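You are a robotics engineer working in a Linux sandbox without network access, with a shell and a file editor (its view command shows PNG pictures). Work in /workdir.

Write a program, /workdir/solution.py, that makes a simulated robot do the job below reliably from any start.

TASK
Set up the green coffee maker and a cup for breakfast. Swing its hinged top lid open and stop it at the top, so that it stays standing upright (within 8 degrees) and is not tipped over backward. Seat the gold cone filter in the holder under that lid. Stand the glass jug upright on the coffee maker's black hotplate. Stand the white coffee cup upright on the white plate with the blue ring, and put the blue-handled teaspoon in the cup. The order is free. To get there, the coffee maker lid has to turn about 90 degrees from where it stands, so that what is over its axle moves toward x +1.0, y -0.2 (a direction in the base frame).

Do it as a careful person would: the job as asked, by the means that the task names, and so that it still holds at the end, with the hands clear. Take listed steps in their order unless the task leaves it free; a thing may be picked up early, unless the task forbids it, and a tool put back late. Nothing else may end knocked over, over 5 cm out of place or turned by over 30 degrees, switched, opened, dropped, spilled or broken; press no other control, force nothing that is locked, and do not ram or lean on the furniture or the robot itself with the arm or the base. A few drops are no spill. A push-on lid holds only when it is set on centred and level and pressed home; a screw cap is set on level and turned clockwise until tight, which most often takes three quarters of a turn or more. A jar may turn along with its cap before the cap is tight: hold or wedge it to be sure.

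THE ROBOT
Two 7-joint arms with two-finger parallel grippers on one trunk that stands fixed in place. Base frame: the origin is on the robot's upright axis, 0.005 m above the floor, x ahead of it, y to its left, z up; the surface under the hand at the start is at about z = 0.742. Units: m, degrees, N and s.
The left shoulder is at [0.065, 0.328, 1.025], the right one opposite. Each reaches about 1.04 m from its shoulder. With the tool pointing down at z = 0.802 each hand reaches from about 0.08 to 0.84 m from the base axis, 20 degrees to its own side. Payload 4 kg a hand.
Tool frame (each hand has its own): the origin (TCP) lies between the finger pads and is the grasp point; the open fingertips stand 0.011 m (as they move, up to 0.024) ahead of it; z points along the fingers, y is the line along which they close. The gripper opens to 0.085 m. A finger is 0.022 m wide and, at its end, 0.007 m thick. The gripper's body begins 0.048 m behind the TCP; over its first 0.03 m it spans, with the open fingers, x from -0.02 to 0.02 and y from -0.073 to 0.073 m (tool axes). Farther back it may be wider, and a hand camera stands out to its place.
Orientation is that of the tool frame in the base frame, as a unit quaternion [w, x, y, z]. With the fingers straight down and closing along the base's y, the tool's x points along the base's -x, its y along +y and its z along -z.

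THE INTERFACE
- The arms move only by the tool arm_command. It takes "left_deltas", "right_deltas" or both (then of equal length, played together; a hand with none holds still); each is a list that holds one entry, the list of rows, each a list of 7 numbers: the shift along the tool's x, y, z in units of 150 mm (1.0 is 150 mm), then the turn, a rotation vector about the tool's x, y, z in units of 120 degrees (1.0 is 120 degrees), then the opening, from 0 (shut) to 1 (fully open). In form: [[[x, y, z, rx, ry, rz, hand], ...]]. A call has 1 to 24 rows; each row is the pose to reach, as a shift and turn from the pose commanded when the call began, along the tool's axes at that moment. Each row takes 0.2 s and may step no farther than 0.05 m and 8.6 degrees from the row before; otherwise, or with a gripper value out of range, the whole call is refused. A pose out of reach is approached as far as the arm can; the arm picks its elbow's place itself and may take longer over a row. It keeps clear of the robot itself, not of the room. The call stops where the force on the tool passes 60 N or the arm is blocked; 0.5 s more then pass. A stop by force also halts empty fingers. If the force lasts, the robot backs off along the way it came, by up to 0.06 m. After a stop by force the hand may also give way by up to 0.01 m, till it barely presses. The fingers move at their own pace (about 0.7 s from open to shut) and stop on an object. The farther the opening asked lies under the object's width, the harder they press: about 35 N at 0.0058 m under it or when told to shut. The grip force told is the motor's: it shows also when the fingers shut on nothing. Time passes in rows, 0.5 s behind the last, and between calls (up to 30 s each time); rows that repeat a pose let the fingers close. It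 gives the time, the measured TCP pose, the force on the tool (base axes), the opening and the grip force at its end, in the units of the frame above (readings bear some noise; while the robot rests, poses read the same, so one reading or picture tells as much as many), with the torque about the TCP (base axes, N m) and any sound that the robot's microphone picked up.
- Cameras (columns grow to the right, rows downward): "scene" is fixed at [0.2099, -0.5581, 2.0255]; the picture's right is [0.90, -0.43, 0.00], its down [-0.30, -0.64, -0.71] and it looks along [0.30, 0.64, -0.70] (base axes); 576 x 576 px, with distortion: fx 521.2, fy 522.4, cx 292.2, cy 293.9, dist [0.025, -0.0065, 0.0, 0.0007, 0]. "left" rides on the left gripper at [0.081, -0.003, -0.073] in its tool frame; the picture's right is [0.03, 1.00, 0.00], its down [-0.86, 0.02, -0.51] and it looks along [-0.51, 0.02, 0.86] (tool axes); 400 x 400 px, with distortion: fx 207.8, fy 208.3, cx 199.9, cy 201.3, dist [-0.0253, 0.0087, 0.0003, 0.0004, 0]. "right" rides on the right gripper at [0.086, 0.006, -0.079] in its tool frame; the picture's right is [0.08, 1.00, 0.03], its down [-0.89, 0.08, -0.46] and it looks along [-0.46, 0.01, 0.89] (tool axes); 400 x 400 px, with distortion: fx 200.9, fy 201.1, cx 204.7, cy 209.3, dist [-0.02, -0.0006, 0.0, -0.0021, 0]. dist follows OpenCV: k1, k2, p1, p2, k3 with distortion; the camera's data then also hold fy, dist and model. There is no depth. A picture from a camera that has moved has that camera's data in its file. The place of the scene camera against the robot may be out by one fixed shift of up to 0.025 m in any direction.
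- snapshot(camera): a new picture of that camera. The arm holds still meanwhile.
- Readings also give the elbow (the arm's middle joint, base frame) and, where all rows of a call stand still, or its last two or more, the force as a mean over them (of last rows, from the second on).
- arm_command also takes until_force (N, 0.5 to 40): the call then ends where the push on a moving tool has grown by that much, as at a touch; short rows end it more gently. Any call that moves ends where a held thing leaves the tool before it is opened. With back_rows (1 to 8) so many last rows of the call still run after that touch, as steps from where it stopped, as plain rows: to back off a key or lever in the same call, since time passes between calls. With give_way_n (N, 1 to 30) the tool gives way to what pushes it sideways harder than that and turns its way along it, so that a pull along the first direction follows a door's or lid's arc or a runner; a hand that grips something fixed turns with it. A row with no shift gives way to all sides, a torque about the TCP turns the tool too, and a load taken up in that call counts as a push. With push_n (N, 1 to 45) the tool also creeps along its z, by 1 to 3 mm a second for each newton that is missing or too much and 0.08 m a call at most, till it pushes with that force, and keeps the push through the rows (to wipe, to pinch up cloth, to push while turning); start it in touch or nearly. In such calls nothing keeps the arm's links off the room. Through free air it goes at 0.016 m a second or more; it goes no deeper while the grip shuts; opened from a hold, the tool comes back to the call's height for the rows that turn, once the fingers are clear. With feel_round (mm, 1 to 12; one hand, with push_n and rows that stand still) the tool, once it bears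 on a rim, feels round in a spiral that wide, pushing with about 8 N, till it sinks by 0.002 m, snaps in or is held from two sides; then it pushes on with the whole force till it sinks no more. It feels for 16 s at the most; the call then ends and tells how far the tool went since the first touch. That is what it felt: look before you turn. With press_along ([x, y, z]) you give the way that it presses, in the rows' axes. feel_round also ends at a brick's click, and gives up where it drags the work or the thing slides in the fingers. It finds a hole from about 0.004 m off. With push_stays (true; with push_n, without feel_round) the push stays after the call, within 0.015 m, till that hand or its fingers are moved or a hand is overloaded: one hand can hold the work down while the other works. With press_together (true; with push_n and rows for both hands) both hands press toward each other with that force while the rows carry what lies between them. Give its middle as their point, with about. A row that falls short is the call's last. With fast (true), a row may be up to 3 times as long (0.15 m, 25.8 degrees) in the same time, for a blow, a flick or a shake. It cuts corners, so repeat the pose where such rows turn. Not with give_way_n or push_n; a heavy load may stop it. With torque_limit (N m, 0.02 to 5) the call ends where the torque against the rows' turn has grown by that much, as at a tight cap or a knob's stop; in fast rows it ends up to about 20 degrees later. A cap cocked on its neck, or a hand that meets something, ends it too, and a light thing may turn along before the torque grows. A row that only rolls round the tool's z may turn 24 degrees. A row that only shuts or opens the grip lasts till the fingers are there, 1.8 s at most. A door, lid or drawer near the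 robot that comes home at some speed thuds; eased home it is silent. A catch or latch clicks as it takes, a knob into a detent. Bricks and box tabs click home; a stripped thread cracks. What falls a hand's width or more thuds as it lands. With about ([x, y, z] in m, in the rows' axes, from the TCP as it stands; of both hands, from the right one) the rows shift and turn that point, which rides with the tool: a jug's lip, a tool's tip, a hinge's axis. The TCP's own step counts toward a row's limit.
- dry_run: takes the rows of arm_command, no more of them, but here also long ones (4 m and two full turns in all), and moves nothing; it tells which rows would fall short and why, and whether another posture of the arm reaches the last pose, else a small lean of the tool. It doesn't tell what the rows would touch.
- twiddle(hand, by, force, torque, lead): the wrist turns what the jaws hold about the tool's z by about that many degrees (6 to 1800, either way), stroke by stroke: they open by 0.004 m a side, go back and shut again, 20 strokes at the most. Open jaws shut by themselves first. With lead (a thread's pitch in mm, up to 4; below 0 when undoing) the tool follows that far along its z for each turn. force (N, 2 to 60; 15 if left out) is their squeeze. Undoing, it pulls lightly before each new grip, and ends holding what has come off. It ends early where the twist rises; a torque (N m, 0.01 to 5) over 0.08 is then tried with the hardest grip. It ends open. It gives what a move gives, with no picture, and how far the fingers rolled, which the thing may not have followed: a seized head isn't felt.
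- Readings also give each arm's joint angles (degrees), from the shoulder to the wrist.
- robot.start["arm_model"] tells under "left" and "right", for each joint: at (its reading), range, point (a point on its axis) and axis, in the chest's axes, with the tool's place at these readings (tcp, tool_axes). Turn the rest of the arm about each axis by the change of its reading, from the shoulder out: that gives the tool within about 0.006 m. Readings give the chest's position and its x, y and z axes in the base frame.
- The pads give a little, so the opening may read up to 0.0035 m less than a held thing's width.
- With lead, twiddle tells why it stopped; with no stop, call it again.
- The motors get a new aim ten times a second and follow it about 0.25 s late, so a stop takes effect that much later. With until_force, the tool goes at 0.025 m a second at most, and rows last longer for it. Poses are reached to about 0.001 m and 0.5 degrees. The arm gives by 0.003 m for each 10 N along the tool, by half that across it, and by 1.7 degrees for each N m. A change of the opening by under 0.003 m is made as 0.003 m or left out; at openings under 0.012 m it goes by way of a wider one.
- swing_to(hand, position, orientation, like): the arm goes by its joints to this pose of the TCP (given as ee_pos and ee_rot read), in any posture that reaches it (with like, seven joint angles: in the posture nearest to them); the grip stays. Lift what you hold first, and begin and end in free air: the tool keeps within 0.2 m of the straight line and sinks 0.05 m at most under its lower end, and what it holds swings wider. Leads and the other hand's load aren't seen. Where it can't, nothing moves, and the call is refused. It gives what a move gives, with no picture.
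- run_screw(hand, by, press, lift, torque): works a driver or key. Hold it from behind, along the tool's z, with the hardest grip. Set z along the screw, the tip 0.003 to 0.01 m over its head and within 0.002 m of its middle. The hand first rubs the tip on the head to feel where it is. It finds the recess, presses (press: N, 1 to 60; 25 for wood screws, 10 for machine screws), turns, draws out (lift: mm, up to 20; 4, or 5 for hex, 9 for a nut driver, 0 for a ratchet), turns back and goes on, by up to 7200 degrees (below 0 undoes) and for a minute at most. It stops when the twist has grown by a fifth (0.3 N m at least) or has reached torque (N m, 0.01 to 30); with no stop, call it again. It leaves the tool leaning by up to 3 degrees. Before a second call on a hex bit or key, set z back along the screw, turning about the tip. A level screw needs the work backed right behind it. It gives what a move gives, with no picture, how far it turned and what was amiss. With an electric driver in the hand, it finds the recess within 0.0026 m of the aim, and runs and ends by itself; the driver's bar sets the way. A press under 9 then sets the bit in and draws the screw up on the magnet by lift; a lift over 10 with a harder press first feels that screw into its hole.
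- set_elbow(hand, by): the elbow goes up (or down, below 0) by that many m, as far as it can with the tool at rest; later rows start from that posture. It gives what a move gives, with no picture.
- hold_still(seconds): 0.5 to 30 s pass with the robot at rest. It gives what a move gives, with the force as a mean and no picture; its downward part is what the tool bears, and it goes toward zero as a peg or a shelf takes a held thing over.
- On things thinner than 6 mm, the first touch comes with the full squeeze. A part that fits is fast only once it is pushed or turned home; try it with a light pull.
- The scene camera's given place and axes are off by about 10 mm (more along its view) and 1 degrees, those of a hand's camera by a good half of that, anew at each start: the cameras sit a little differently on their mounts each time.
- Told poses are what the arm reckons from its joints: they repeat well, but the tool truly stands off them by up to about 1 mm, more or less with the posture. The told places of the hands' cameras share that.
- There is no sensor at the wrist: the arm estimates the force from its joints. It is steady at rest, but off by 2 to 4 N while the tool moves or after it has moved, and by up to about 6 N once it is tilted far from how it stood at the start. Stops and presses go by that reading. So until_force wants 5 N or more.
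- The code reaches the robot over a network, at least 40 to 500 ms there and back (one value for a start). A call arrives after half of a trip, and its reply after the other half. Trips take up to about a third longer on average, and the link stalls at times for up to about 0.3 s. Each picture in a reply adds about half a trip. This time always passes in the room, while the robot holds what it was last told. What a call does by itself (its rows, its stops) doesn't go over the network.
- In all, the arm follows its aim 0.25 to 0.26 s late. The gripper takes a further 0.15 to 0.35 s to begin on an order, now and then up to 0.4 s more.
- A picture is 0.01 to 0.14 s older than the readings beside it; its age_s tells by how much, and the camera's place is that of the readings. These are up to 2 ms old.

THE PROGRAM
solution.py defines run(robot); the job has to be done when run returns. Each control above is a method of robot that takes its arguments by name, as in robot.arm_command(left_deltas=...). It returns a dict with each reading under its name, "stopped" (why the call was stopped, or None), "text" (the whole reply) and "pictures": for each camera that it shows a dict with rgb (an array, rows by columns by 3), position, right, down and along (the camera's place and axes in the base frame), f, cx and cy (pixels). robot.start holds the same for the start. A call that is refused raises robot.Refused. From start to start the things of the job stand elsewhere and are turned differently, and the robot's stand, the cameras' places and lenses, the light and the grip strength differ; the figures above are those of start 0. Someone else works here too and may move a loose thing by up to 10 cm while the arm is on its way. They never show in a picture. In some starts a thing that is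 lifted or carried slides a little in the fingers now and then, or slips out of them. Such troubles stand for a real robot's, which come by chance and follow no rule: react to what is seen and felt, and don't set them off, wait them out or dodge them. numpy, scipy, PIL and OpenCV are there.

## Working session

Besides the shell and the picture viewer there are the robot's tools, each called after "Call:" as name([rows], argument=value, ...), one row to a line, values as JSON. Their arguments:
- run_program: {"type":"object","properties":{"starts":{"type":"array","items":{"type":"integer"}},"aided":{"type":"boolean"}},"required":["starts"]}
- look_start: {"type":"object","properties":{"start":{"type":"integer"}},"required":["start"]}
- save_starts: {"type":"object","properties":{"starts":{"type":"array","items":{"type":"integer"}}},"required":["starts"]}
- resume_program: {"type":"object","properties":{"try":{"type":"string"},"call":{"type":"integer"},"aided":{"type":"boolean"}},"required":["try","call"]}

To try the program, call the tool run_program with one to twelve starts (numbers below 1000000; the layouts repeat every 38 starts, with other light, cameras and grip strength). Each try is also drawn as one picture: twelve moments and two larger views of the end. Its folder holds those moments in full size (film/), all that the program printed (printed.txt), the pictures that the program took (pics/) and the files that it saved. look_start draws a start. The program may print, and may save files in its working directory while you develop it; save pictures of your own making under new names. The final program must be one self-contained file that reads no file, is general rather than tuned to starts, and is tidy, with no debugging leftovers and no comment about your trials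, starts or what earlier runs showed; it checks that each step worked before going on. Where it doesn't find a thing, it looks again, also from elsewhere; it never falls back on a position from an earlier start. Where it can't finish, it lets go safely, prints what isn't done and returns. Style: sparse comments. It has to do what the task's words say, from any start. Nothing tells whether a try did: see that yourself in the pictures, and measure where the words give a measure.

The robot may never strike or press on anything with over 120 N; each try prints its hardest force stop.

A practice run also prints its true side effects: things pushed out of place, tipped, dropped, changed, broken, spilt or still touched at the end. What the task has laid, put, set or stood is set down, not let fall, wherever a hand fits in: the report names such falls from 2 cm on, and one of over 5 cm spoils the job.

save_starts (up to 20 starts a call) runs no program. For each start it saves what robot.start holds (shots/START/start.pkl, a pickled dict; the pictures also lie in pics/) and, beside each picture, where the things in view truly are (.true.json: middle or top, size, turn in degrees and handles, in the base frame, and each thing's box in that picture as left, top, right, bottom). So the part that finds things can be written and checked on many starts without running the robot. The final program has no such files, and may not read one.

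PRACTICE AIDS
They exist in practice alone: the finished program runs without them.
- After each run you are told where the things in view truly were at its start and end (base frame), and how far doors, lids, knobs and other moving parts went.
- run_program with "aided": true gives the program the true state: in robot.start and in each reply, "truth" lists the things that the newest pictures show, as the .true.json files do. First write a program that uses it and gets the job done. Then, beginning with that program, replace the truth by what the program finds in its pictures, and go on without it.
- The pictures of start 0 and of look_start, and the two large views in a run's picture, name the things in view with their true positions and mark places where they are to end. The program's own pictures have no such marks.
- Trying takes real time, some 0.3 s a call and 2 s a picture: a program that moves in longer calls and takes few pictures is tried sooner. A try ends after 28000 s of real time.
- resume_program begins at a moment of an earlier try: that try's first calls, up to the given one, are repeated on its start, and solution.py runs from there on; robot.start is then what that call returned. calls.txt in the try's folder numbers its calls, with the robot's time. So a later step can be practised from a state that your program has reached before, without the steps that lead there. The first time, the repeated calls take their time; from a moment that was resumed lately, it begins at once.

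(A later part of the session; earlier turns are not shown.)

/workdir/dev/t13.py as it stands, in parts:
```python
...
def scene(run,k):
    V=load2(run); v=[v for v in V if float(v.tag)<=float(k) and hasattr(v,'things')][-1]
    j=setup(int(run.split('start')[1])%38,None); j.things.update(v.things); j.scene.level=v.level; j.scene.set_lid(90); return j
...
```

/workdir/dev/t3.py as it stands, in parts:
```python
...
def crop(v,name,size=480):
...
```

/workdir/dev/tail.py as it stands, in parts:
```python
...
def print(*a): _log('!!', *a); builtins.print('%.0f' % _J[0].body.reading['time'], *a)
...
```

Call:
run_program(starts=[131,132,133,134,135,136,137,139,140,141,143,144])

```text
start 131: the program ran to its end; ended at 422 s after 203 calls; force stops 0; side effects: none; picture: runs/024_start131/film.png
truly, at the start (base frame, m): coffee maker lid middle [0.689, 0.093, 1.211], turned to -0.0 degrees (shut 0.0, open 100.0); coffee filter middle [0.436, -0.149, 0.952], turned -4.0 degrees; coffee jug middle [0.45, 0.211, 0.967], turned 3.0 degrees; coffee maker hotplate top [0.64, 0.095, 0.928], turned -94.0 degrees; coffee cup middle [0.684, -0.086, 0.927], turned -104.0 degrees; side plate middle [0.451, 0.036, 0.909], turned -99.0 degrees; teaspoon middle [0.611, -0.124, 0.902], turned -64.0 degrees; coffee cup1 top [0.687, -0.072, 0.902], turned -104.0 degrees; hob plus key middle [0.385, 0.414, 0.87], slid to -0.0 (shut 0.0, open 0.002); hob minus key middle [0.384, 0.464, 0.87], slid to -0.0 (shut 0.0, open 0.002); small front ring key middle [0.384, 0.553, 0.87], slid to -0.0 (shut 0.0, open 0.002); large back ring key middle [0.383, 0.615, 0.87], slid to -0.0 (shut 0.0, open 0.002); oven temperature dial middle [0.317, 0.449, 0.766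], turned to 0.0 degrees (shut 0.0, open 300.0); coffee maker switch middle [0.557, 0.048, 0.913], turned to -10.0 degrees (shut -10.0, open 10.0); coffee maker middle [0.689, 0.092, 1.05], turned -94.0 degrees; tap spout middle [0.763, -0.512, 0.99], turned to 0.0 degrees (shut -20.0, open 75.0)
truly, at the end (base frame, m): coffee maker lid middle [0.82, 0.084, 1.342], turned to 89.5 degrees (shut 0.0, open 100.0); coffee filter middle [0.638, 0.094, 1.144], turned -1.0 degrees; coffee jug middle [0.623, 0.113, 0.998], turned 132.0 degrees; coffee maker hotplate top [0.64, 0.095, 0.928], turned -94.0 degrees; coffee cup middle [0.448, 0.022, 0.936], turned -104.0 degrees; side plate middle [0.451, 0.036, 0.909], turned -99.0 degrees; teaspoon middle [0.436, 0.062, 0.967], turned -60.0 degrees; coffee cup1 top [0.452, 0.036, 0.911], turned -104.0 degrees; hob plus key middle [0.385, 0.414, 0.87], slid to -0.0 (shut 0.0, open 0.002); hob minus key middle [0.384, 0.464, 0.87], slid to -0.0 (shut 0.0, open 0.002); small front ring key middle [0.384, 0.553, 0.87], slid to -0.0 (shut 0.0, open 0.002)
truly, parts that move: coffee maker lid turns from 0 (shut) to 100 (open) degrees: -0 at the start, -0 to 89.5 on the way, 89.5 at the end; hob plus key slides from 0 (shut) to 2 (open) mm: -0 at the start, -0 to -0 on the way, -0 at the end; hob minus key slides from 0 (shut) to 2 (open) mm: -0 at the start, -0 to -0 on the way, -0 at the end; small front ring key slides from 0 (shut) to 2 (open) mm: -0 at the start, -0 to -0 on the way, -0 at the end; large back ring key slides from 0 (shut) to 2 (open) mm: -0 at the start, -0 to -0 on the way, -0 at the end; oven temperature dial turns from 0 (shut) to 300 (open) degrees: 0 at the start, 0 to 0 on the way, 0 at the end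; coffee maker switch turns from -10 (shut) to 10 (open) degrees: -10 at the start, -10 to -10 on the way, -10 at the end; tap spout turns from -20 (shut) to 75 (open) degrees: 0 at the start, 0 to 0 on the way, 0 at the end
All done.

start 132: the program ran to its end; ended at 305 s after 203 calls; force stops 0; side effects: none; picture: runs/024_start132/film.png
truly, at the start (base frame, m): coffee maker lid middle [0.639, 0.175, 1.208], turned to -0.0 degrees (shut 0.0, open 100.0); coffee filter middle [0.46, -0.087, 0.948], turned -58.0 degrees; filter holder top [0.586, 0.175, 1.086], turned -89.0 degrees; coffee jug middle [0.4, 0.278, 0.964], turned -15.0 degrees; coffee maker hotplate top [0.59, 0.175, 0.924], turned -89.0 degrees; coffee cup middle [0.727, 0.023, 0.923], turned -90.0 degrees; side plate middle [0.393, 0.108, 0.905], turned -96.0 degrees; teaspoon middle [0.663, -0.1, 0.9], turned 34.0 degrees; coffee cup1 top [0.727, 0.038, 0.898], turned -90.0 degrees; hob plus key middle [0.312, 0.473, 0.866], slid to -0.0 (shut 0.0, open 0.002); hob minus key middle [0.308, 0.523, 0.866], slid to -0.0 (shut 0.0, open 0.002); coffee maker switch middle [0.511, 0.122, 0.91], turned to -10.0 degrees (shut -10.0, open 10.0); coffee maker middle [0.639, 0.175, 1.047], turned -89.0 degrees; small front ring key middle [0.301, 0.612, 0.866], slid to -0.0 (shut 0.0, open 0.002); tap spout middle [0.758, -0.422, 0.987], turned to 0.0 degrees (shut -20.0, open 75.0); oven temperature dial middle [0.242, 0.503, 0.762], turned to 0.0 degrees (shut 0.0, open 300.0)
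truly, at the end (base frame, m): coffee maker lid middle [0.772, 0.177, 1.338], turned to 90.1 degrees (shut 0.0, open 100.0); coffee filter middle [0.588, 0.176, 1.14], turned -30.0 degrees; coffee jug middle [0.571, 0.192, 0.994], turned 136.0 degrees; coffee maker hotplate top [0.59, 0.175, 0.924], turned -89.0 degrees; coffee cup middle [0.393, 0.094, 0.932], turned -91.0 degrees; side plate middle [0.393, 0.108, 0.905], turned -96.0 degrees; teaspoon middle [0.366, 0.123, 0.962], turned -39.0 degrees; coffee cup1 top [0.393, 0.108, 0.907], turned -91.0 degrees; hob plus key middle [0.312, 0.473, 0.866], slid to -0.0 (shut 0.0, open 0.002); hob minus key middle [0.308, 0.523, 0.866], slid to -0.0 (shut 0.0, open 0.002)
truly, parts that move: coffee maker lid turns from 0 (shut) to 100 (open) degrees: -0 at the start, -0 to 90.1 on the way, 90.1 at the end; hob plus key slides from 0 (shut) to 2 (open) mm: -0 at the start, -0 to -0 on the way, -0 at the end; hob minus key slides from 0 (shut) to 2 (open) mm: -0 at the start, -0 to -0 on the way, -0 at the end; coffee maker switch turns from -10 (shut) to 10 (open) degrees: -10 at the start, -10 to -10 on the way, -10 at the end; small front ring key slides from 0 (shut) to 2 (open) mm: -0 at the start, -0 to -0 on the way, -0 at the end; tap spout turns from -20 (shut) to 75 (open) degrees: 0 at the start, 0 to 0 on the way, 0 at the end; oven temperature dial turns from 0 (shut) to 300 (open) degrees: 0 at the start, 0 to 0 on the way, 0 at the end; large back ring key slides from 0 (shut) to 2 (open) mm: -0 at the start, -0 to -0 on the way, -0 at the end
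All done.

start 133: the program ran to its end; ended at 319 s after 196 calls; force stops 0; side effects: none; picture: runs/024_start133/film.png
truly, at the start (base frame, m): coffee maker lid middle [0.674, 0.011, 1.204], turned to -0.0 degrees (shut 0.0, open 100.0); coffee filter middle [0.458, -0.217, 0.945], turned -116.0 degrees; coffee jug middle [0.448, 0.154, 0.961], turned -13.0 degrees; coffee maker hotplate top [0.625, 0.018, 0.921], turned -99.0 degrees; coffee cup middle [0.683, -0.173, 0.917], turned 31.0 degrees; side plate middle [0.398, -0.038, 0.901], turned -83.0 degrees; teaspoon middle [0.601, -0.261, 0.895], turned 8.0 degrees; coffee cup1 top [0.671, -0.18, 0.895], turned 31.0 degrees; hob plus key middle [0.399, 0.357, 0.863], slid to -0.0 (shut 0.0, open 0.002); hob minus key middle [0.403, 0.407, 0.863], slid to -0.0 (shut 0.0, open 0.002); small front ring key middle [0.41, 0.496, 0.863], slid to -0.0 (shut 0.0, open 0.002); large back ring key middle [0.415, 0.558, 0.863], slid to -0.0 (shut 0.0, open 0.002); oven temperature dial middle [0.334, 0.398, 0.759], turned to 0.0 degrees (shut 0.0, open 300.0); small back ring key middle [0.419, 0.619, 0.863], slid to -0.0 (shut 0.0, open 0.002); washing-up liquid cap middle [0.772, -0.273, 1.073], turned -47.0 degrees; coffee maker switch middle [0.538, -0.022, 0.907], turned to -10.0 degrees (shut -10.0, open 10.0)
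truly, at the end (base frame, m): coffee maker lid middle [0.804, -0.009, 1.335], turned to 89.6 degrees (shut 0.0, open 100.0); coffee filter middle [0.624, 0.019, 1.137], turned -120.0 degrees; coffee jug middle [0.609, 0.039, 0.991], turned 127.0 degrees; coffee maker hotplate top [0.625, 0.018, 0.921], turned -99.0 degrees; coffee cup middle [0.406, -0.032, 0.925], turned 31.0 degrees; side plate middle [0.398, -0.038, 0.901], turned -83.0 degrees; teaspoon middle [0.371, -0.025, 0.954], turned -27.0 degrees; coffee cup1 top [0.395, -0.039, 0.903], turned 31.0 degrees; hob plus key middle [0.399, 0.357, 0.863], slid to -0.0 (shut 0.0, open 0.002); hob minus key middle [0.403, 0.407, 0.863], slid to -0.0 (shut 0.0, open 0.002); small front ring key middle [0.41, 0.496, 0.863], slid to -0.0 (shut 0.0, open 0.002)
truly, parts that move: coffee maker lid turns from 0 (shut) to 100 (open) degrees: -0 at the start, -0 to 89.6 on the way, 89.6 at the end; hob plus key slides from 0 (shut) to 2 (open) mm: -0 at the start, -0 to -0 on the way, -0 at the end; hob minus key slides from 0 (shut) to 2 (open) mm: -0 at the start, -0 to -0 on the way, -0 at the end; small front ring key slides from 0 (shut) to 2 (open) mm: -0 at the start, -0 to -0 on the way, -0 at the end; large back ring key slides from 0 (shut) to 2 (open) mm: -0 at the start, -0 to -0 on the way, -0 at the end; oven temperature dial turns from 0 (shut) to 300 (open) degrees: 0 at the start, 0 to 0 on the way, 0 at the end; small back ring key slides from 0 (shut) to 2 (open) mm: -0 at the start, -0 to -0 on the way, -0 at the end; coffee maker switch turns from -10 (shut) to 10 (open) degrees: -10 at the start, -10 to -10 on the way, -10 at the end
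All done.

start 134: the program ran to its end; ended at 377 s after 229 calls; force stops 0; side effects: none; picture: runs/024_start134/film.png
truly, at the start (base frame, m): coffee maker lid middle [0.673, 0.197, 1.21], turned to -0.0 degrees (shut 0.0, open 100.0); coffee filter middle [0.463, -0.075, 0.951], turned 20.0 degrees; coffee jug middle [0.405, 0.347, 0.967], turned 21.0 degrees; coffee maker hotplate top [0.624, 0.195, 0.927], turned -88.0 degrees; coffee cup middle [0.641, 0.024, 0.925], turned 29.0 degrees; side plate middle [0.405, 0.088, 0.908], turned 175.0 degrees; teaspoon middle [0.688, -0.064, 0.901], turned -13.0 degrees; coffee cup1 top [0.629, 0.017, 0.901], turned 29.0 degrees; hob plus key middle [0.34, 0.487, 0.869], slid to -0.0 (shut 0.0, open 0.002); hob minus key middle [0.334, 0.537, 0.869], slid to -0.0 (shut 0.0, open 0.002); coffee maker switch middle [0.546, 0.14, 0.913], turned to -10.0 degrees (shut -10.0, open 10.0); coffee maker middle [0.673, 0.196, 1.05], turned -88.0 degrees; small front ring key middle [0.325, 0.625, 0.869], slid to -0.0 (shut 0.0, open 0.002); oven temperature dial middle [0.269, 0.516, 0.765], turned to 0.0 degrees (shut 0.0, open 300.0); large back ring key middle [0.319, 0.687, 0.869], slid to -0.0 (shut 0.0, open 0.002); utensil drawer middle [0.55, 0.132, 0.77], slid to 0.0 (shut 0.0, open 0.384)
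truly, at the end (base frame, m): coffee maker lid middle [0.805, 0.201, 1.341], turned to 89.6 degrees (shut 0.0, open 100.0); coffee filter middle [0.623, 0.195, 1.143], turned 15.0 degrees; coffee jug middle [0.609, 0.215, 0.997], turned 122.0 degrees; coffee maker hotplate top [0.624, 0.195, 0.927], turned -88.0 degrees; coffee cup middle [0.417, 0.095, 0.933], turned 30.0 degrees; side plate middle [0.405, 0.088, 0.908], turned 175.0 degrees; teaspoon middle [0.38, 0.103, 0.963], turned -24.0 degrees; coffee cup1 top [0.405, 0.088, 0.91], turned 30.0 degrees; hob plus key middle [0.34, 0.487, 0.869], slid to -0.0 (shut 0.0, open 0.002); hob minus key middle [0.334, 0.537, 0.869], slid to -0.0 (shut 0.0, open 0.002)
truly, parts that move: coffee maker lid turns from 0 (shut) to 100 (open) degrees: -0 at the start, -0 to 89.6 on the way, 89.6 at the end; hob plus key slides from 0 (shut) to 2 (open) mm: -0 at the start, -0 to -0 on the way, -0 at the end; hob minus key slides from 0 (shut) to 2 (open) mm: -0 at the start, -0 to -0 on the way, -0 at the end; coffee maker switch turns from -10 (shut) to 10 (open) degrees: -10 at the start, -10 to -10 on the way, -10 at the end; small front ring key slides from 0 (shut) to 2 (open) mm: -0 at the start, -0 to -0 on the way, -0 at the end; oven temperature dial turns from 0 (shut) to 300 (open) degrees: 0 at the start, 0 to 0 on the way, 0 at the end; large back ring key slides from 0 (shut) to 2 (open) mm: -0 at the start, -0 to -0 on the way, -0 at the end; utensil drawer slides from 0 (shut) to 384 (open) mm: 0 at the start, 0 to 0 on the way, 0 at the end
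spoon: it has slipped out of the fingers
All done.

start 135: the program ran to its end; ended at 380 s after 178 calls; force stops 0; side effects: none; picture: runs/024_start135/film.png
truly, at the start (base frame, m): coffee maker lid middle [0.707, 0.056, 1.204], turned to -0.0 degrees (shut 0.0, open 100.0); coffee filter middle [0.459, -0.156, 0.945], turned 175.0 degrees; coffee jug middle [0.44, 0.225, 0.961], turned -85.0 degrees; coffee maker hotplate top [0.659, 0.064, 0.921], turned -101.0 degrees; coffee cup middle [0.735, -0.115, 0.919], turned -48.0 degrees; side plate middle [0.466, 0.024, 0.902], turned -104.0 degrees; teaspoon middle [0.577, -0.158, 0.895], turned -81.0 degrees; hob plus key middle [0.444, 0.411, 0.863], slid to -0.0 (shut 0.0, open 0.002); hob minus key middle [0.45, 0.461, 0.863], slid to -0.0 (shut 0.0, open 0.002); small front ring key middle [0.46, 0.549, 0.863], slid to -0.0 (shut 0.0, open 0.002); oven temperature dial middle [0.382, 0.455, 0.759], turned to 0.0 degrees (shut 0.0, open 300.0); large back ring key middle [0.467, 0.611, 0.863], slid to -0.0 (shut 0.0, open 0.002); tap spout middle [0.707, -0.553, 0.984], turned to 0.0 degrees (shut -20.0, open 75.0); coffee maker switch middle [0.571, 0.028, 0.907], turned to -10.0 degrees (shut -10.0, open 10.0); small back ring key middle [0.474, 0.672, 0.863], slid to -0.0 (shut 0.0, open 0.002); washing-up liquid cap middle [0.796, -0.218, 1.073], turned -126.0 degrees
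truly, at the end (base frame, m): coffee maker lid middle [0.837, 0.031, 1.335], turned to 89.6 degrees (shut 0.0, open 100.0); coffee filter middle [0.66, 0.063, 1.137], turned 180.0 degrees; coffee jug middle [0.635, 0.063, 0.991], turned -175.0 degrees; coffee maker hotplate top [0.659, 0.064, 0.921], turned -101.0 degrees; coffee cup middle [0.475, 0.014, 0.928], turned -48.0 degrees; side plate middle [0.466, 0.024, 0.902], turned -104.0 degrees; teaspoon middle [0.46, 0.056, 0.959], turned -73.0 degrees; coffee cup1 top [0.466, 0.025, 0.904], turned -48.0 degrees; hob plus key middle [0.444, 0.411, 0.863], slid to -0.0 (shut 0.0, open 0.002); hob minus key middle [0.45, 0.461, 0.863], slid to -0.0 (shut 0.0, open 0.002)
truly, parts that move: coffee maker lid turns from 0 (shut) to 100 (open) degrees: -0 at the start, -0 to 89.6 on the way, 89.6 at the end; hob plus key slides from 0 (shut) to 2 (open) mm: -0 at the start, -0 to -0 on the way, -0 at the end; hob minus key slides from 0 (shut) to 2 (open) mm: -0 at the start, -0 to -0 on the way, -0 at the end; small front ring key slides from 0 (shut) to 2 (open) mm: -0 at the start, -0 to -0 on the way, -0 at the end; oven temperature dial turns from 0 (shut) to 300 (open) degrees: 0 at the start, 0 to 0 on the way, 0 at the end; large back ring key slides from 0 (shut) to 2 (open) mm: -0 at the start, -0 to -0 on the way, -0 at the end; tap spout turns from -20 (shut) to 75 (open) degrees: 0 at the start, 0 to 0 on the way, 0 at the end; coffee maker switch turns from -10 (shut) to 10 (open) degrees: -10 at the start, -10 to -10 on the way, -10 at the end
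All done.

start 136: the program ran to its end; ended at 290 s after 201 calls; force stops 0; side effects: none; picture: runs/024_start136/film.png
truly, at the start (base frame, m): coffee maker lid middle [0.639, 0.142, 1.22], turned to -0.0 degrees (shut 0.0, open 100.0); coffee filter middle [0.438, -0.101, 0.961], turned 76.0 degrees; coffee jug middle [0.346, 0.277, 0.976], turned 36.0 degrees; coffee maker hotplate top [0.589, 0.141, 0.937], turned -89.0 degrees; coffee cup middle [0.621, -0.031, 0.933], turned -91.0 degrees; side plate middle [0.399, 0.077, 0.917], turned -74.0 degrees; teaspoon middle [0.625, -0.142, 0.911], turned 10.0 degrees; coffee cup1 top [0.621, -0.018, 0.911], turned -91.0 degrees; hob plus key middle [0.309, 0.437, 0.879], slid to -0.0 (shut 0.0, open 0.002); hob minus key middle [0.305, 0.487, 0.879], slid to -0.0 (shut 0.0, open 0.002); coffee maker switch middle [0.511, 0.087, 0.922], turned to -10.0 degrees (shut -10.0, open 10.0); small front ring key middle [0.296, 0.575, 0.879], slid to -0.0 (shut 0.0, open 0.002); coffee maker middle [0.638, 0.142, 1.059], turned -89.0 degrees; large back ring key middle [0.291, 0.637, 0.879], slid to -0.0 (shut 0.0, open 0.002); oven temperature dial middle [0.239, 0.467, 0.775], turned to 0.0 degrees (shut 0.0, open 300.0); tap spout middle [0.762, -0.454, 0.999], turned to 0.0 degrees (shut -20.0, open 75.0)
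truly, at the end (base frame, m): coffee maker lid middle [0.77, 0.145, 1.351], turned to 89.4 degrees (shut 0.0, open 100.0); coffee filter middle [0.587, 0.141, 1.153], turned 75.0 degrees; coffee jug middle [0.576, 0.161, 1.007], turned 122.0 degrees; coffee maker hotplate top [0.589, 0.141, 0.937], turned -89.0 degrees; coffee cup middle [0.399, 0.065, 0.94], turned -91.0 degrees; side plate middle [0.399, 0.077, 0.917], turned -74.0 degrees; teaspoon middle [0.377, 0.091, 0.968], turned -31.0 degrees; coffee cup1 top [0.399, 0.078, 0.918], turned -91.0 degrees; hob plus key middle [0.309, 0.437, 0.879], slid to -0.0 (shut 0.0, open 0.002); hob minus key middle [0.305, 0.487, 0.879], slid to -0.0 (shut 0.0, open 0.002); small front ring key middle [0.296, 0.575, 0.879], slid to -0.0 (shut 0.0, open 0.002)
truly, parts that move: coffee maker lid turns from 0 (shut) to 100 (open) degrees: -0 at the start, -0 to 89.4 on the way, 89.4 at the end; hob plus key slides from 0 (shut) to 2 (open) mm: -0 at the start, -0 to -0 on the way, -0 at the end; hob minus key slides from 0 (shut) to 2 (open) mm: -0 at the start, -0 to -0 on the way, -0 at the end; coffee maker switch turns from -10 (shut) to 10 (open) degrees: -10 at the start, -10 to -10 on the way, -10 at the end; small front ring key slides from 0 (shut) to 2 (open) mm: -0 at the start, -0 to -0 on the way, -0 at the end; large back ring key slides from 0 (shut) to 2 (open) mm: -0 at the start, -0 to -0 on the way, -0 at the end; oven temperature dial turns from 0 (shut) to 300 (open) degrees: 0 at the start, 0 to 0 on the way, 0 at the end; tap spout turns from -20 (shut) to 75 (open) degrees: 0 at the start, 0 to 0 on the way, 0 at the end
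All done.

start 137: the program ran to its end; ended at 307 s after 205 calls; force stops 0; side effects: none; picture: runs/024_start137/film.png
truly, at the start (base frame, m): coffee maker lid middle [0.652, 0.155, 1.205], turned to -0.0 degrees (shut 0.0, open 100.0); coffee filter middle [0.427, -0.106, 0.946], turned -101.0 degrees; coffee jug middle [0.395, 0.257, 0.961], turned -13.0 degrees; coffee maker hotplate top [0.603, 0.153, 0.922], turned -89.0 degrees; coffee cup middle [0.636, -0.007, 0.92], turned -11.0 degrees; side plate middle [0.377, 0.082, 0.903], turned 20.0 degrees; teaspoon middle [0.59, -0.093, 0.896], turned -2.0 degrees; coffee cup1 top [0.622, -0.004, 0.896], turned -11.0 degrees; hob plus key middle [0.323, 0.449, 0.864], slid to -0.0 (shut 0.0, open 0.002); hob minus key middle [0.318, 0.499, 0.864], slid to -0.0 (shut 0.0, open 0.002); coffee maker switch middle [0.524, 0.1, 0.907], turned to -10.0 degrees (shut -10.0, open 10.0); small front ring key middle [0.31, 0.588, 0.864], slid to -0.0 (shut 0.0, open 0.002); coffee maker middle [0.652, 0.154, 1.044], turned -89.0 degrees; oven temperature dial middle [0.252, 0.479, 0.76], turned to 0.0 degrees (shut 0.0, open 300.0); large back ring key middle [0.305, 0.65, 0.864], slid to -0.0 (shut 0.0, open 0.002); tap spout middle [0.775, -0.442, 0.984], turned to 0.0 degrees (shut -20.0, open 75.0)
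truly, at the end (base frame, m): coffee maker lid middle [0.785, 0.157, 1.335], turned to 89.7 degrees (shut 0.0, open 100.0); coffee filter middle [0.603, 0.153, 1.138], turned -105.0 degrees; coffee jug middle [0.589, 0.174, 0.991], turned 121.0 degrees; coffee maker hotplate top [0.603, 0.153, 0.922], turned -89.0 degrees; coffee cup middle [0.391, 0.079, 0.929], turned -11.0 degrees; side plate middle [0.377, 0.082, 0.903], turned 20.0 degrees; teaspoon middle [0.35, 0.098, 0.96], turned -29.0 degrees; coffee cup1 top [0.376, 0.081, 0.905], turned -11.0 degrees; hob plus key middle [0.323, 0.449, 0.864], slid to -0.0 (shut 0.0, open 0.002); hob minus key middle [0.318, 0.499, 0.864], slid to -0.0 (shut 0.0, open 0.002); small front ring key middle [0.31, 0.588, 0.864], slid to -0.0 (shut 0.0, open 0.002)
truly, parts that move: coffee maker lid turns from 0 (shut) to 100 (open) degrees: -0 at the start, -0 to 89.7 on the way, 89.7 at the end; hob plus key slides from 0 (shut) to 2 (open) mm: -0 at the start, -0 to -0 on the way, -0 at the end; hob minus key slides from 0 (shut) to 2 (open) mm: -0 at the start, -0 to -0 on the way, -0 at the end; coffee maker switch turns from -10 (shut) to 10 (open) degrees: -10 at the start, -10 to -10 on the way, -10 at the end; small front ring key slides from 0 (shut) to 2 (open) mm: -0 at the start, -0 to -0 on the way, -0 at the end; oven temperature dial turns from 0 (shut) to 300 (open) degrees: 0 at the start, 0 to 0 on the way, 0 at the end; large back ring key slides from 0 (shut) to 2 (open) mm: -0 at the start, -0 to -0 on the way, -0 at the end; tap spout turns from -20 (shut) to 75 (open) degrees: 0 at the start, 0 to 0 on the way, 0 at the end
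All done.

start 139: the program ran to its end; ended at 314 s after 207 calls; force stops 0; side effects: none; picture: runs/024_start139/film.png
truly, at the start (base frame, m): coffee maker lid middle [0.662, 0.203, 1.21], turned to -0.0 degrees (shut 0.0, open 100.0); coffee filter middle [0.472, -0.063, 0.951], turned -9.0 degrees; filter holder top [0.609, 0.201, 1.089], turned -88.0 degrees; coffee jug middle [0.388, 0.3, 0.967], turned -154.0 degrees; coffee maker hotplate top [0.613, 0.201, 0.927], turned -88.0 degrees; coffee cup middle [0.612, 0.019, 0.926], turned 12.0 degrees; side plate middle [0.412, 0.132, 0.908], turned -70.0 degrees; teaspoon middle [0.693, -0.061, 0.901], turned 172.0 degrees; coffee cup1 top [0.597, 0.016, 0.901], turned 12.0 degrees; hob plus key middle [0.327, 0.492, 0.869], slid to -0.0 (shut 0.0, open 0.002); coffee maker switch middle [0.536, 0.146, 0.913], turned to -10.0 degrees (shut -10.0, open 10.0); hob minus key middle [0.322, 0.541, 0.869], slid to -0.0 (shut 0.0, open 0.002); coffee maker middle [0.662, 0.203, 1.049], turned -88.0 degrees; oven temperature dial middle [0.256, 0.52, 0.765], turned to 0.0 degrees (shut 0.0, open 300.0); utensil drawer middle [0.54, 0.138, 0.769], slid to 0.0 (shut 0.0, open 0.384)
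truly, at the end (base frame, m): coffee maker lid middle [0.794, 0.209, 1.341], turned to 89.5 degrees (shut 0.0, open 100.0); coffee filter middle [0.613, 0.202, 1.143], turned -15.0 degrees; filter holder top [0.609, 0.201, 1.089], turned -88.0 degrees; coffee jug middle [0.595, 0.217, 0.997], turned 137.0 degrees; coffee maker hotplate top [0.613, 0.201, 0.927], turned -88.0 degrees; coffee cup middle [0.425, 0.135, 0.935], turned 12.0 degrees; side plate middle [0.412, 0.132, 0.908], turned -70.0 degrees; teaspoon middle [0.44, 0.125, 0.967], turned 167.0 degrees; coffee cup1 top [0.411, 0.132, 0.91], turned 12.0 degrees; hob plus key middle [0.327, 0.492, 0.869], slid to -0.0 (shut 0.0, open 0.002); hob minus key middle [0.322, 0.541, 0.869], slid to -0.0 (shut 0.0, open 0.002)
truly, parts that move: coffee maker lid turns from 0 (shut) to 100 (open) degrees: -0 at the start, -0 to 89.5 on the way, 89.5 at the end; hob plus key slides from 0 (shut) to 2 (open) mm: -0 at the start, -0 to -0 on the way, -0 at the end; coffee maker switch turns from -10 (shut) to 10 (open) degrees: -10 at the start, -10 to -10 on the way, -10 at the end; hob minus key slides from 0 (shut) to 2 (open) mm: -0 at the start, -0 to -0 on the way, -0 at the end; oven temperature dial turns from 0 (shut) to 300 (open) degrees: 0 at the start, 0 to 0 on the way, 0 at the end; utensil drawer slides from 0 (shut) to 384 (open) mm: 0 at the start, 0 to 0 on the way, 0 at the end; small front ring key slides from 0 (shut) to 2 (open) mm: -0 at the start, -0 to -0 on the way, -0 at the end; tap spout turns from -20 (shut) to 75 (open) degrees: 0 at the start, 0 to 0 on the way, 0 at the end
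All done.

start 140: the program ran to its end; ended at 331 s after 173 calls; force stops 0; side effects: none; picture: runs/024_start140/film.png
truly, at the start (base frame, m): coffee maker lid middle [0.7, 0.093, 1.206], turned to -0.0 degrees (shut 0.0, open 100.0); coffee filter middle [0.485, -0.171, 0.947], turned 100.0 degrees; coffee jug middle [0.449, 0.243, 0.963], turned 99.0 degrees; coffee maker hotplate top [0.651, 0.094, 0.923], turned -91.0 degrees; coffee cup middle [0.652, -0.057, 0.92], turned -161.0 degrees; side plate middle [0.438, 0.019, 0.904], turned -69.0 degrees; teaspoon middle [0.725, -0.17, 0.897], turned 176.0 degrees; coffee cup1 top [0.664, -0.053, 0.897], turned -161.0 degrees; hob plus key middle [0.385, 0.402, 0.865], slid to -0.0 (shut 0.0, open 0.002); hob minus key middle [0.383, 0.452, 0.865], slid to -0.0 (shut 0.0, open 0.002); small front ring key middle [0.379, 0.541, 0.865], slid to -0.0 (shut 0.0, open 0.002); large back ring key middle [0.376, 0.603, 0.865], slid to -0.0 (shut 0.0, open 0.002); oven temperature dial middle [0.316, 0.435, 0.761], turned to 0.0 degrees (shut 0.0, open 300.0); coffee maker switch middle [0.57, 0.044, 0.909], turned to -10.0 degrees (shut -10.0, open 10.0); small back ring key middle [0.373, 0.665, 0.865], slid to -0.0 (shut 0.0, open 0.002)
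truly, at the end (base frame, m): coffee maker lid middle [0.833, 0.089, 1.337], turned to 89.8 degrees (shut 0.0, open 100.0); coffee filter middle [0.649, 0.093, 1.139], turned 135.0 degrees; coffee jug middle [0.636, 0.113, 0.993], turned 119.0 degrees; coffee maker hotplate top [0.651, 0.094, 0.923], turned -91.0 degrees; coffee cup middle [0.426, 0.014, 0.929], turned -162.0 degrees; side plate middle [0.438, 0.019, 0.904], turned -69.0 degrees; teaspoon middle [0.466, 0.018, 0.957], turned -178.0 degrees; coffee cup1 top [0.439, 0.018, 0.905], turned -162.0 degrees; hob plus key middle [0.385, 0.402, 0.865], slid to -0.0 (shut 0.0, open 0.002); hob minus key middle [0.383, 0.452, 0.865], slid to -0.0 (shut 0.0, open 0.002); small front ring key middle [0.379, 0.541, 0.865], slid to -0.0 (shut 0.0, open 0.002)
truly, parts that move: coffee maker lid turns from 0 (shut) to 100 (open) degrees: -0 at the start, -0 to 89.8 on the way, 89.8 at the end; hob plus key slides from 0 (shut) to 2 (open) mm: -0 at the start, -0 to -0 on the way, -0 at the end; hob minus key slides from 0 (shut) to 2 (open) mm: -0 at the start, -0 to -0 on the way, -0 at the end; small front ring key slides from 0 (shut) to 2 (open) mm: -0 at the start, -0 to -0 on the way, -0 at the end; large back ring key slides from 0 (shut) to 2 (open) mm: -0 at the start, -0 to -0 on the way, -0 at the end; oven temperature dial turns from 0 (shut) to 300 (open) degrees: 0 at the start, 0 to 0 on the way, 0 at the end; coffee maker switch turns from -10 (shut) to 10 (open) degrees: -10 at the start, -10 to -10 on the way, -10 at the end; small back ring key slides from 0 (shut) to 2 (open) mm: -0 at the start, -0 to -0 on the way, -0 at the end
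All done.

start 141: the program ran to its end; ended at 313 s after 186 calls; force stops 0; side effects: none; picture: runs/024_start141/film.png
truly, at the start (base frame, m): coffee maker lid middle [0.68, 0.09, 1.205], turned to -0.0 degrees (shut 0.0, open 100.0); coffee filter middle [0.413, -0.124, 0.945], turned -107.0 degrees; coffee jug middle [0.454, 0.258, 0.961], turned 101.0 degrees; coffee cup middle [0.709, -0.062, 0.919], turned 90.0 degrees; side plate middle [0.402, 0.062, 0.902], turned -85.0 degrees; teaspoon middle [0.612, -0.178, 0.895], turned 176.0 degrees; coffee cup1 top [0.709, -0.075, 0.895], turned 90.0 degrees; hob plus key middle [0.416, 0.444, 0.863], slid to -0.0 (shut 0.0, open 0.002); hob minus key middle [0.421, 0.494, 0.863], slid to -0.0 (shut 0.0, open 0.002); small front ring key middle [0.431, 0.582, 0.863], slid to -0.0 (shut 0.0, open 0.002); tap spout middle [0.682, -0.519, 0.984], turned to 0.0 degrees (shut -20.0, open 75.0); coffee maker switch middle [0.544, 0.061, 0.907], turned to -10.0 degrees (shut -10.0, open 10.0); oven temperature dial middle [0.353, 0.487, 0.759], turned to 0.0 degrees (shut 0.0, open 300.0); large back ring key middle [0.438, 0.644, 0.863], slid to -0.0 (shut 0.0, open 0.002); washing-up liquid cap middle [0.756, -0.167, 1.073], turned -51.0 degrees; coffee maker middle [0.68, 0.089, 1.044], turned -100.0 degrees
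truly, at the end (base frame, m): coffee maker lid middle [0.809, 0.066, 1.335], turned to 89.3 degrees (shut 0.0, open 100.0); coffee filter middle [0.63, 0.097, 1.137], turned -105.0 degrees; coffee jug middle [0.617, 0.119, 0.991], turned 126.0 degrees; coffee maker hotplate top [0.632, 0.098, 0.921], turned -100.0 degrees; coffee cup middle [0.404, 0.076, 0.927], turned 90.0 degrees; side plate middle [0.402, 0.062, 0.902], turned -85.0 degrees; teaspoon middle [0.433, 0.063, 0.957], turned 180.0 degrees; coffee cup1 top [0.404, 0.062, 0.904], turned 90.0 degrees; hob plus key middle [0.416, 0.444, 0.863], slid to -0.0 (shut 0.0, open 0.002); hob minus key middle [0.421, 0.494, 0.863], slid to -0.0 (shut 0.0, open 0.002)
truly, parts that move: coffee maker lid turns from 0 (shut) to 100 (open) degrees: -0 at the start, -0 to 89.3 on the way, 89.3 at the end; hob plus key slides from 0 (shut) to 2 (open) mm: -0 at the start, -0 to -0 on the way, -0 at the end; hob minus key slides from 0 (shut) to 2 (open) mm: -0 at the start, -0 to -0 on the way, -0 at the end; small front ring key slides from 0 (shut) to 2 (open) mm: -0 at the start, -0 to -0 on the way, -0 at the end; tap spout turns from -20 (shut) to 75 (open) degrees: 0 at the start, 0 to 0 on the way, 0 at the end; coffee maker switch turns from -10 (shut) to 10 (open) degrees: -10 at the start, -10 to -10 on the way, -10 at the end; oven temperature dial turns from 0 (shut) to 300 (open) degrees: 0 at the start, 0 to 0 on the way, 0 at the end; large back ring key slides from 0 (shut) to 2 (open) mm: -0 at the start, -0 to -0 on the way, -0 at the end
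jug: the jug has been moved
All done.

start 143: the program ran to its end; ended at 358 s after 174 calls; force stops 0; side effects: none; picture: runs/024_start143/film.png
truly, at the start (base frame, m): coffee maker lid middle [0.672, 0.044, 1.214], turned to -0.0 degrees (shut 0.0, open 100.0); coffee filter middle [0.406, -0.192, 0.955], turned -17.0 degrees; coffee jug middle [0.439, 0.218, 0.97], turned 104.0 degrees; coffee maker hotplate top [0.623, 0.051, 0.931], turned -99.0 degrees; coffee cup middle [0.592, -0.115, 0.929], turned 173.0 degrees; side plate middle [0.414, -0.011, 0.912], turned -110.0 degrees; teaspoon middle [0.553, -0.175, 0.905], turned 156.0 degrees; coffee cup1 top [0.606, -0.116, 0.905], turned 173.0 degrees; hob plus key middle [0.397, 0.39, 0.873], slid to -0.0 (shut 0.0, open 0.002); hob minus key middle [0.401, 0.44, 0.873], slid to -0.0 (shut 0.0, open 0.002); small front ring key middle [0.409, 0.529, 0.873], slid to -0.0 (shut 0.0, open 0.002); large back ring key middle [0.414, 0.591, 0.873], slid to -0.0 (shut 0.0, open 0.002); oven temperature dial middle [0.333, 0.432, 0.769], turned to 0.0 degrees (shut 0.0, open 300.0); washing-up liquid cap middle [0.753, -0.239, 1.083], turned -119.0 degrees; small back ring key middle [0.419, 0.653, 0.873], slid to -0.0 (shut 0.0, open 0.002); tap spout middle [0.692, -0.565, 0.993], turned to 0.0 degrees (shut -20.0, open 75.0)
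truly, at the end (base frame, m): coffee maker lid middle [0.803, 0.024, 1.344], turned to 89.7 degrees (shut 0.0, open 100.0); coffee filter middle [0.623, 0.051, 1.147], turned -15.0 degrees; coffee jug middle [0.613, 0.073, 1.0], turned 112.0 degrees; coffee maker hotplate top [0.623, 0.051, 0.931], turned -99.0 degrees; coffee cup middle [0.399, -0.009, 0.938], turned 173.0 degrees; side plate middle [0.414, -0.011, 0.912], turned -110.0 degrees; teaspoon middle [0.44, -0.026, 0.968], turned 155.0 degrees; coffee cup1 top [0.414, -0.011, 0.913], turned 173.0 degrees; hob plus key middle [0.397, 0.39, 0.873], slid to -0.0 (shut 0.0, open 0.002); hob minus key middle [0.401, 0.44, 0.873], slid to -0.0 (shut 0.0, open 0.002)
truly, parts that move: coffee maker lid turns from 0 (shut) to 100 (open) degrees: -0 at the start, -0 to 89.7 on the way, 89.7 at the end; hob plus key slides from 0 (shut) to 2 (open) mm: -0 at the start, -0 to -0 on the way, -0 at the end; hob minus key slides from 0 (shut) to 2 (open) mm: -0 at the start, -0 to -0 on the way, -0 at the end; small front ring key slides from 0 (shut) to 2 (open) mm: -0 at the start, -0 to -0 on the way, -0 at the end; large back ring key slides from 0 (shut) to 2 (open) mm: -0 at the start, -0 to -0 on the way, -0 at the end; oven temperature dial turns from 0 (shut) to 300 (open) degrees: 0 at the start, 0 to 0 on the way, 0 at the end; small back ring key slides from 0 (shut) to 2 (open) mm: -0 at the start, -0 to -0 on the way, -0 at the end; tap spout turns from -20 (shut) to 75 (open) degrees: 0 at the start, 0 to 0 on the way, 0 at the end
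All done.

start 144: the program ran to its end; ended at 315 s after 177 calls; force stops 0; side effects: none; picture: runs/024_start144/film.png
truly, at the start (base frame, m): coffee maker lid middle [0.671, 0.205, 1.215], turned to -0.0 degrees (shut 0.0, open 100.0); coffee filter middle [0.525, -0.055, 0.955], turned 83.0 degrees; coffee jug middle [0.409, 0.317, 0.971], turned -153.0 degrees; coffee maker hotplate top [0.622, 0.204, 0.931], turned -88.0 degrees; coffee cup middle [0.7, 0.03, 0.93], turned -50.0 degrees; side plate middle [0.425, 0.149, 0.913], turned -103.0 degrees; teaspoon middle [0.719, -0.064, 0.906], turned 14.0 degrees; coffee cup1 top [0.691, 0.041, 0.906], turned -50.0 degrees; hob plus key middle [0.338, 0.496, 0.873], slid to -0.0 (shut 0.0, open 0.002); coffee maker switch middle [0.543, 0.149, 0.917], turned to -10.0 degrees (shut -10.0, open 10.0); hob minus key middle [0.332, 0.546, 0.873], slid to -0.0 (shut 0.0, open 0.002); coffee maker middle [0.671, 0.205, 1.054], turned -88.0 degrees; small front ring key middle [0.323, 0.634, 0.873], slid to -0.0 (shut 0.0, open 0.002); oven temperature dial middle [0.267, 0.525, 0.769], turned to 0.0 degrees (shut 0.0, open 300.0); utensil drawer middle [0.548, 0.141, 0.774], slid to 0.0 (shut 0.0, open 0.384); large back ring key middle [0.317, 0.696, 0.873], slid to -0.0 (shut 0.0, open 0.002)
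truly, at the end (base frame, m): coffee maker lid middle [0.802, 0.21, 1.345], turned to 89.1 degrees (shut 0.0, open 100.0); coffee filter middle [0.618, 0.205, 1.147], turned 45.0 degrees; filter holder top [0.618, 0.203, 1.093], turned -88.0 degrees; coffee jug middle [0.599, 0.19, 1.001], turned -148.0 degrees; coffee maker hotplate top [0.622, 0.204, 0.931], turned -88.0 degrees; coffee cup middle [0.435, 0.138, 0.939], turned -50.0 degrees; side plate middle [0.425, 0.149, 0.913], turned -103.0 degrees; teaspoon middle [0.41, 0.122, 0.971], turned 63.0 degrees; coffee cup1 top [0.425, 0.149, 0.914], turned -50.0 degrees
truly, parts that move: coffee maker lid turns from 0 (shut) to 100 (open) degrees: -0 at the start, -0 to 89.1 on the way, 89.1 at the end; hob plus key slides from 0 (shut) to 2 (open) mm: -0 at the start, -0 to -0 on the way, -0 at the end; coffee maker switch turns from -10 (shut) to 10 (open) degrees: -10 at the start, -10 to -10 on the way, -10 at the end; hob minus key slides from 0 (shut) to 2 (open) mm: -0 at the start, -0 to -0 on the way, -0 at the end; small front ring key slides from 0 (shut) to 2 (open) mm: -0 at the start, -0 to -0 on the way, -0 at the end; oven temperature dial turns from 0 (shut) to 300 (open) degrees: 0 at the start, 0 to 0 on the way, 0 at the end; utensil drawer slides from 0 (shut) to 384 (open) mm: 0 at the start, 0 to 0 on the way, 0 at the end; large back ring key slides from 0 (shut) to 2 (open) mm: -0 at the start, -0 to -0 on the way, -0 at the end
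All done.
```

```bash
cd /workdir && ls runs/024_start131 runs/024_start131/film; python - <<'E'
from PIL import Image
import glob
print(Image.open('runs/024_start131/film.png').size)
for f in sorted(glob.glob('runs/024_start131/film/*.png')): print(f, Image.open(f).size)
E
```

```text
runs/024_start131:
calls.txt
film
film.png
pics
printed.txt
solution.py

runs/024_start131/film:
00_0s.png
01_35s.png
02_69s.png
03_100s.png
04_128s.png
05_171s.png
06_210s.png
07_259s.png
08_325s.png
09_378s.png
10_398s.png
11_422s.png
(1280, 1000)
runs/024_start131/film/00_0s.png (640, 400)
runs/024_start131/film/01_35s.png (640, 400)
runs/024_start131/film/02_69s.png (640, 400)
runs/024_start131/film/03_100s.png (640, 400)
runs/024_start131/film/04_128s.png (640, 400)
runs/024_start131/film/05_171s.png (640, 400)
runs/024_start131/film/06_210s.png (640, 400)
runs/024_start131/film/07_259s.png (640, 400)
runs/024_start131/film/08_325s.png (640, 400)
runs/024_start131/film/09_378s.png (640, 400)
runs/024_start131/film/10_398s.png (640, 400)
runs/024_start131/film/11_422s.png (640, 400)
```

View /workdir/runs/024_start134/film.png

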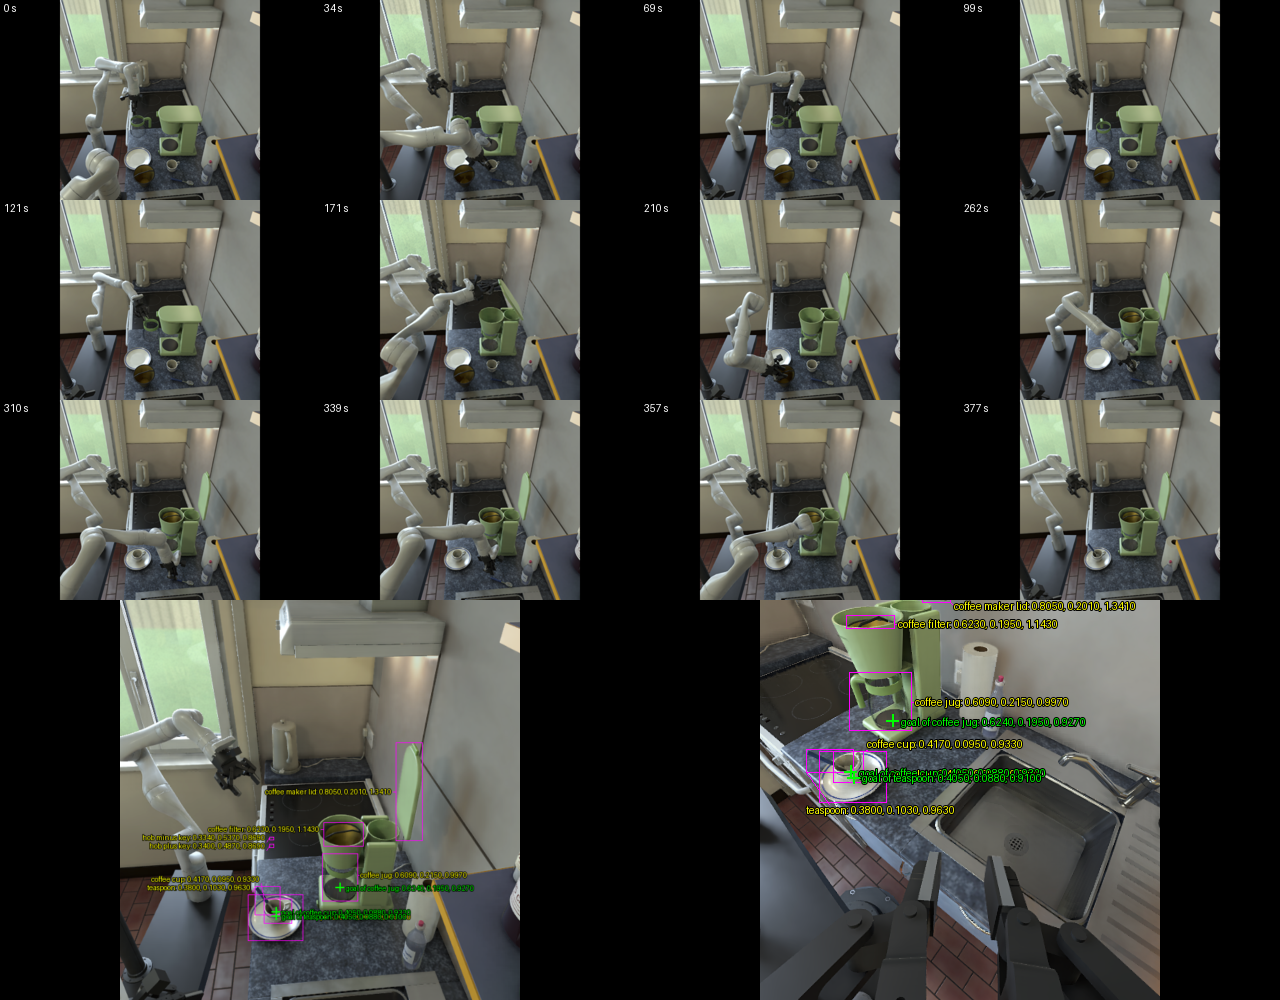

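```bash
cd /workdir && cat > dev/ends.py <<'E'
import sys,glob
from PIL import Image, ImageDraw
runs=sorted(glob.glob(f'/workdir/runs/{sys.argv[1]}_start*'))
W=Image.new('RGB',(4*360,((len(runs)+3)//4)*400))
for i,r in enumerate(runs):
    f=sorted(glob.glob(r+'/pics/*scene.png'))[-1]
    im=Image.open(f).convert('RGB').crop((120,176,480,576))
    ImageDraw.Draw(im).text((4,4),r.split('/')[-1],fill='red')
    W.paste(im,(i%4*360,i//4*400))
W.save('/workdir/dev/ends.png')
E
python dev/ends.py 024
```

```text
(no output)
```

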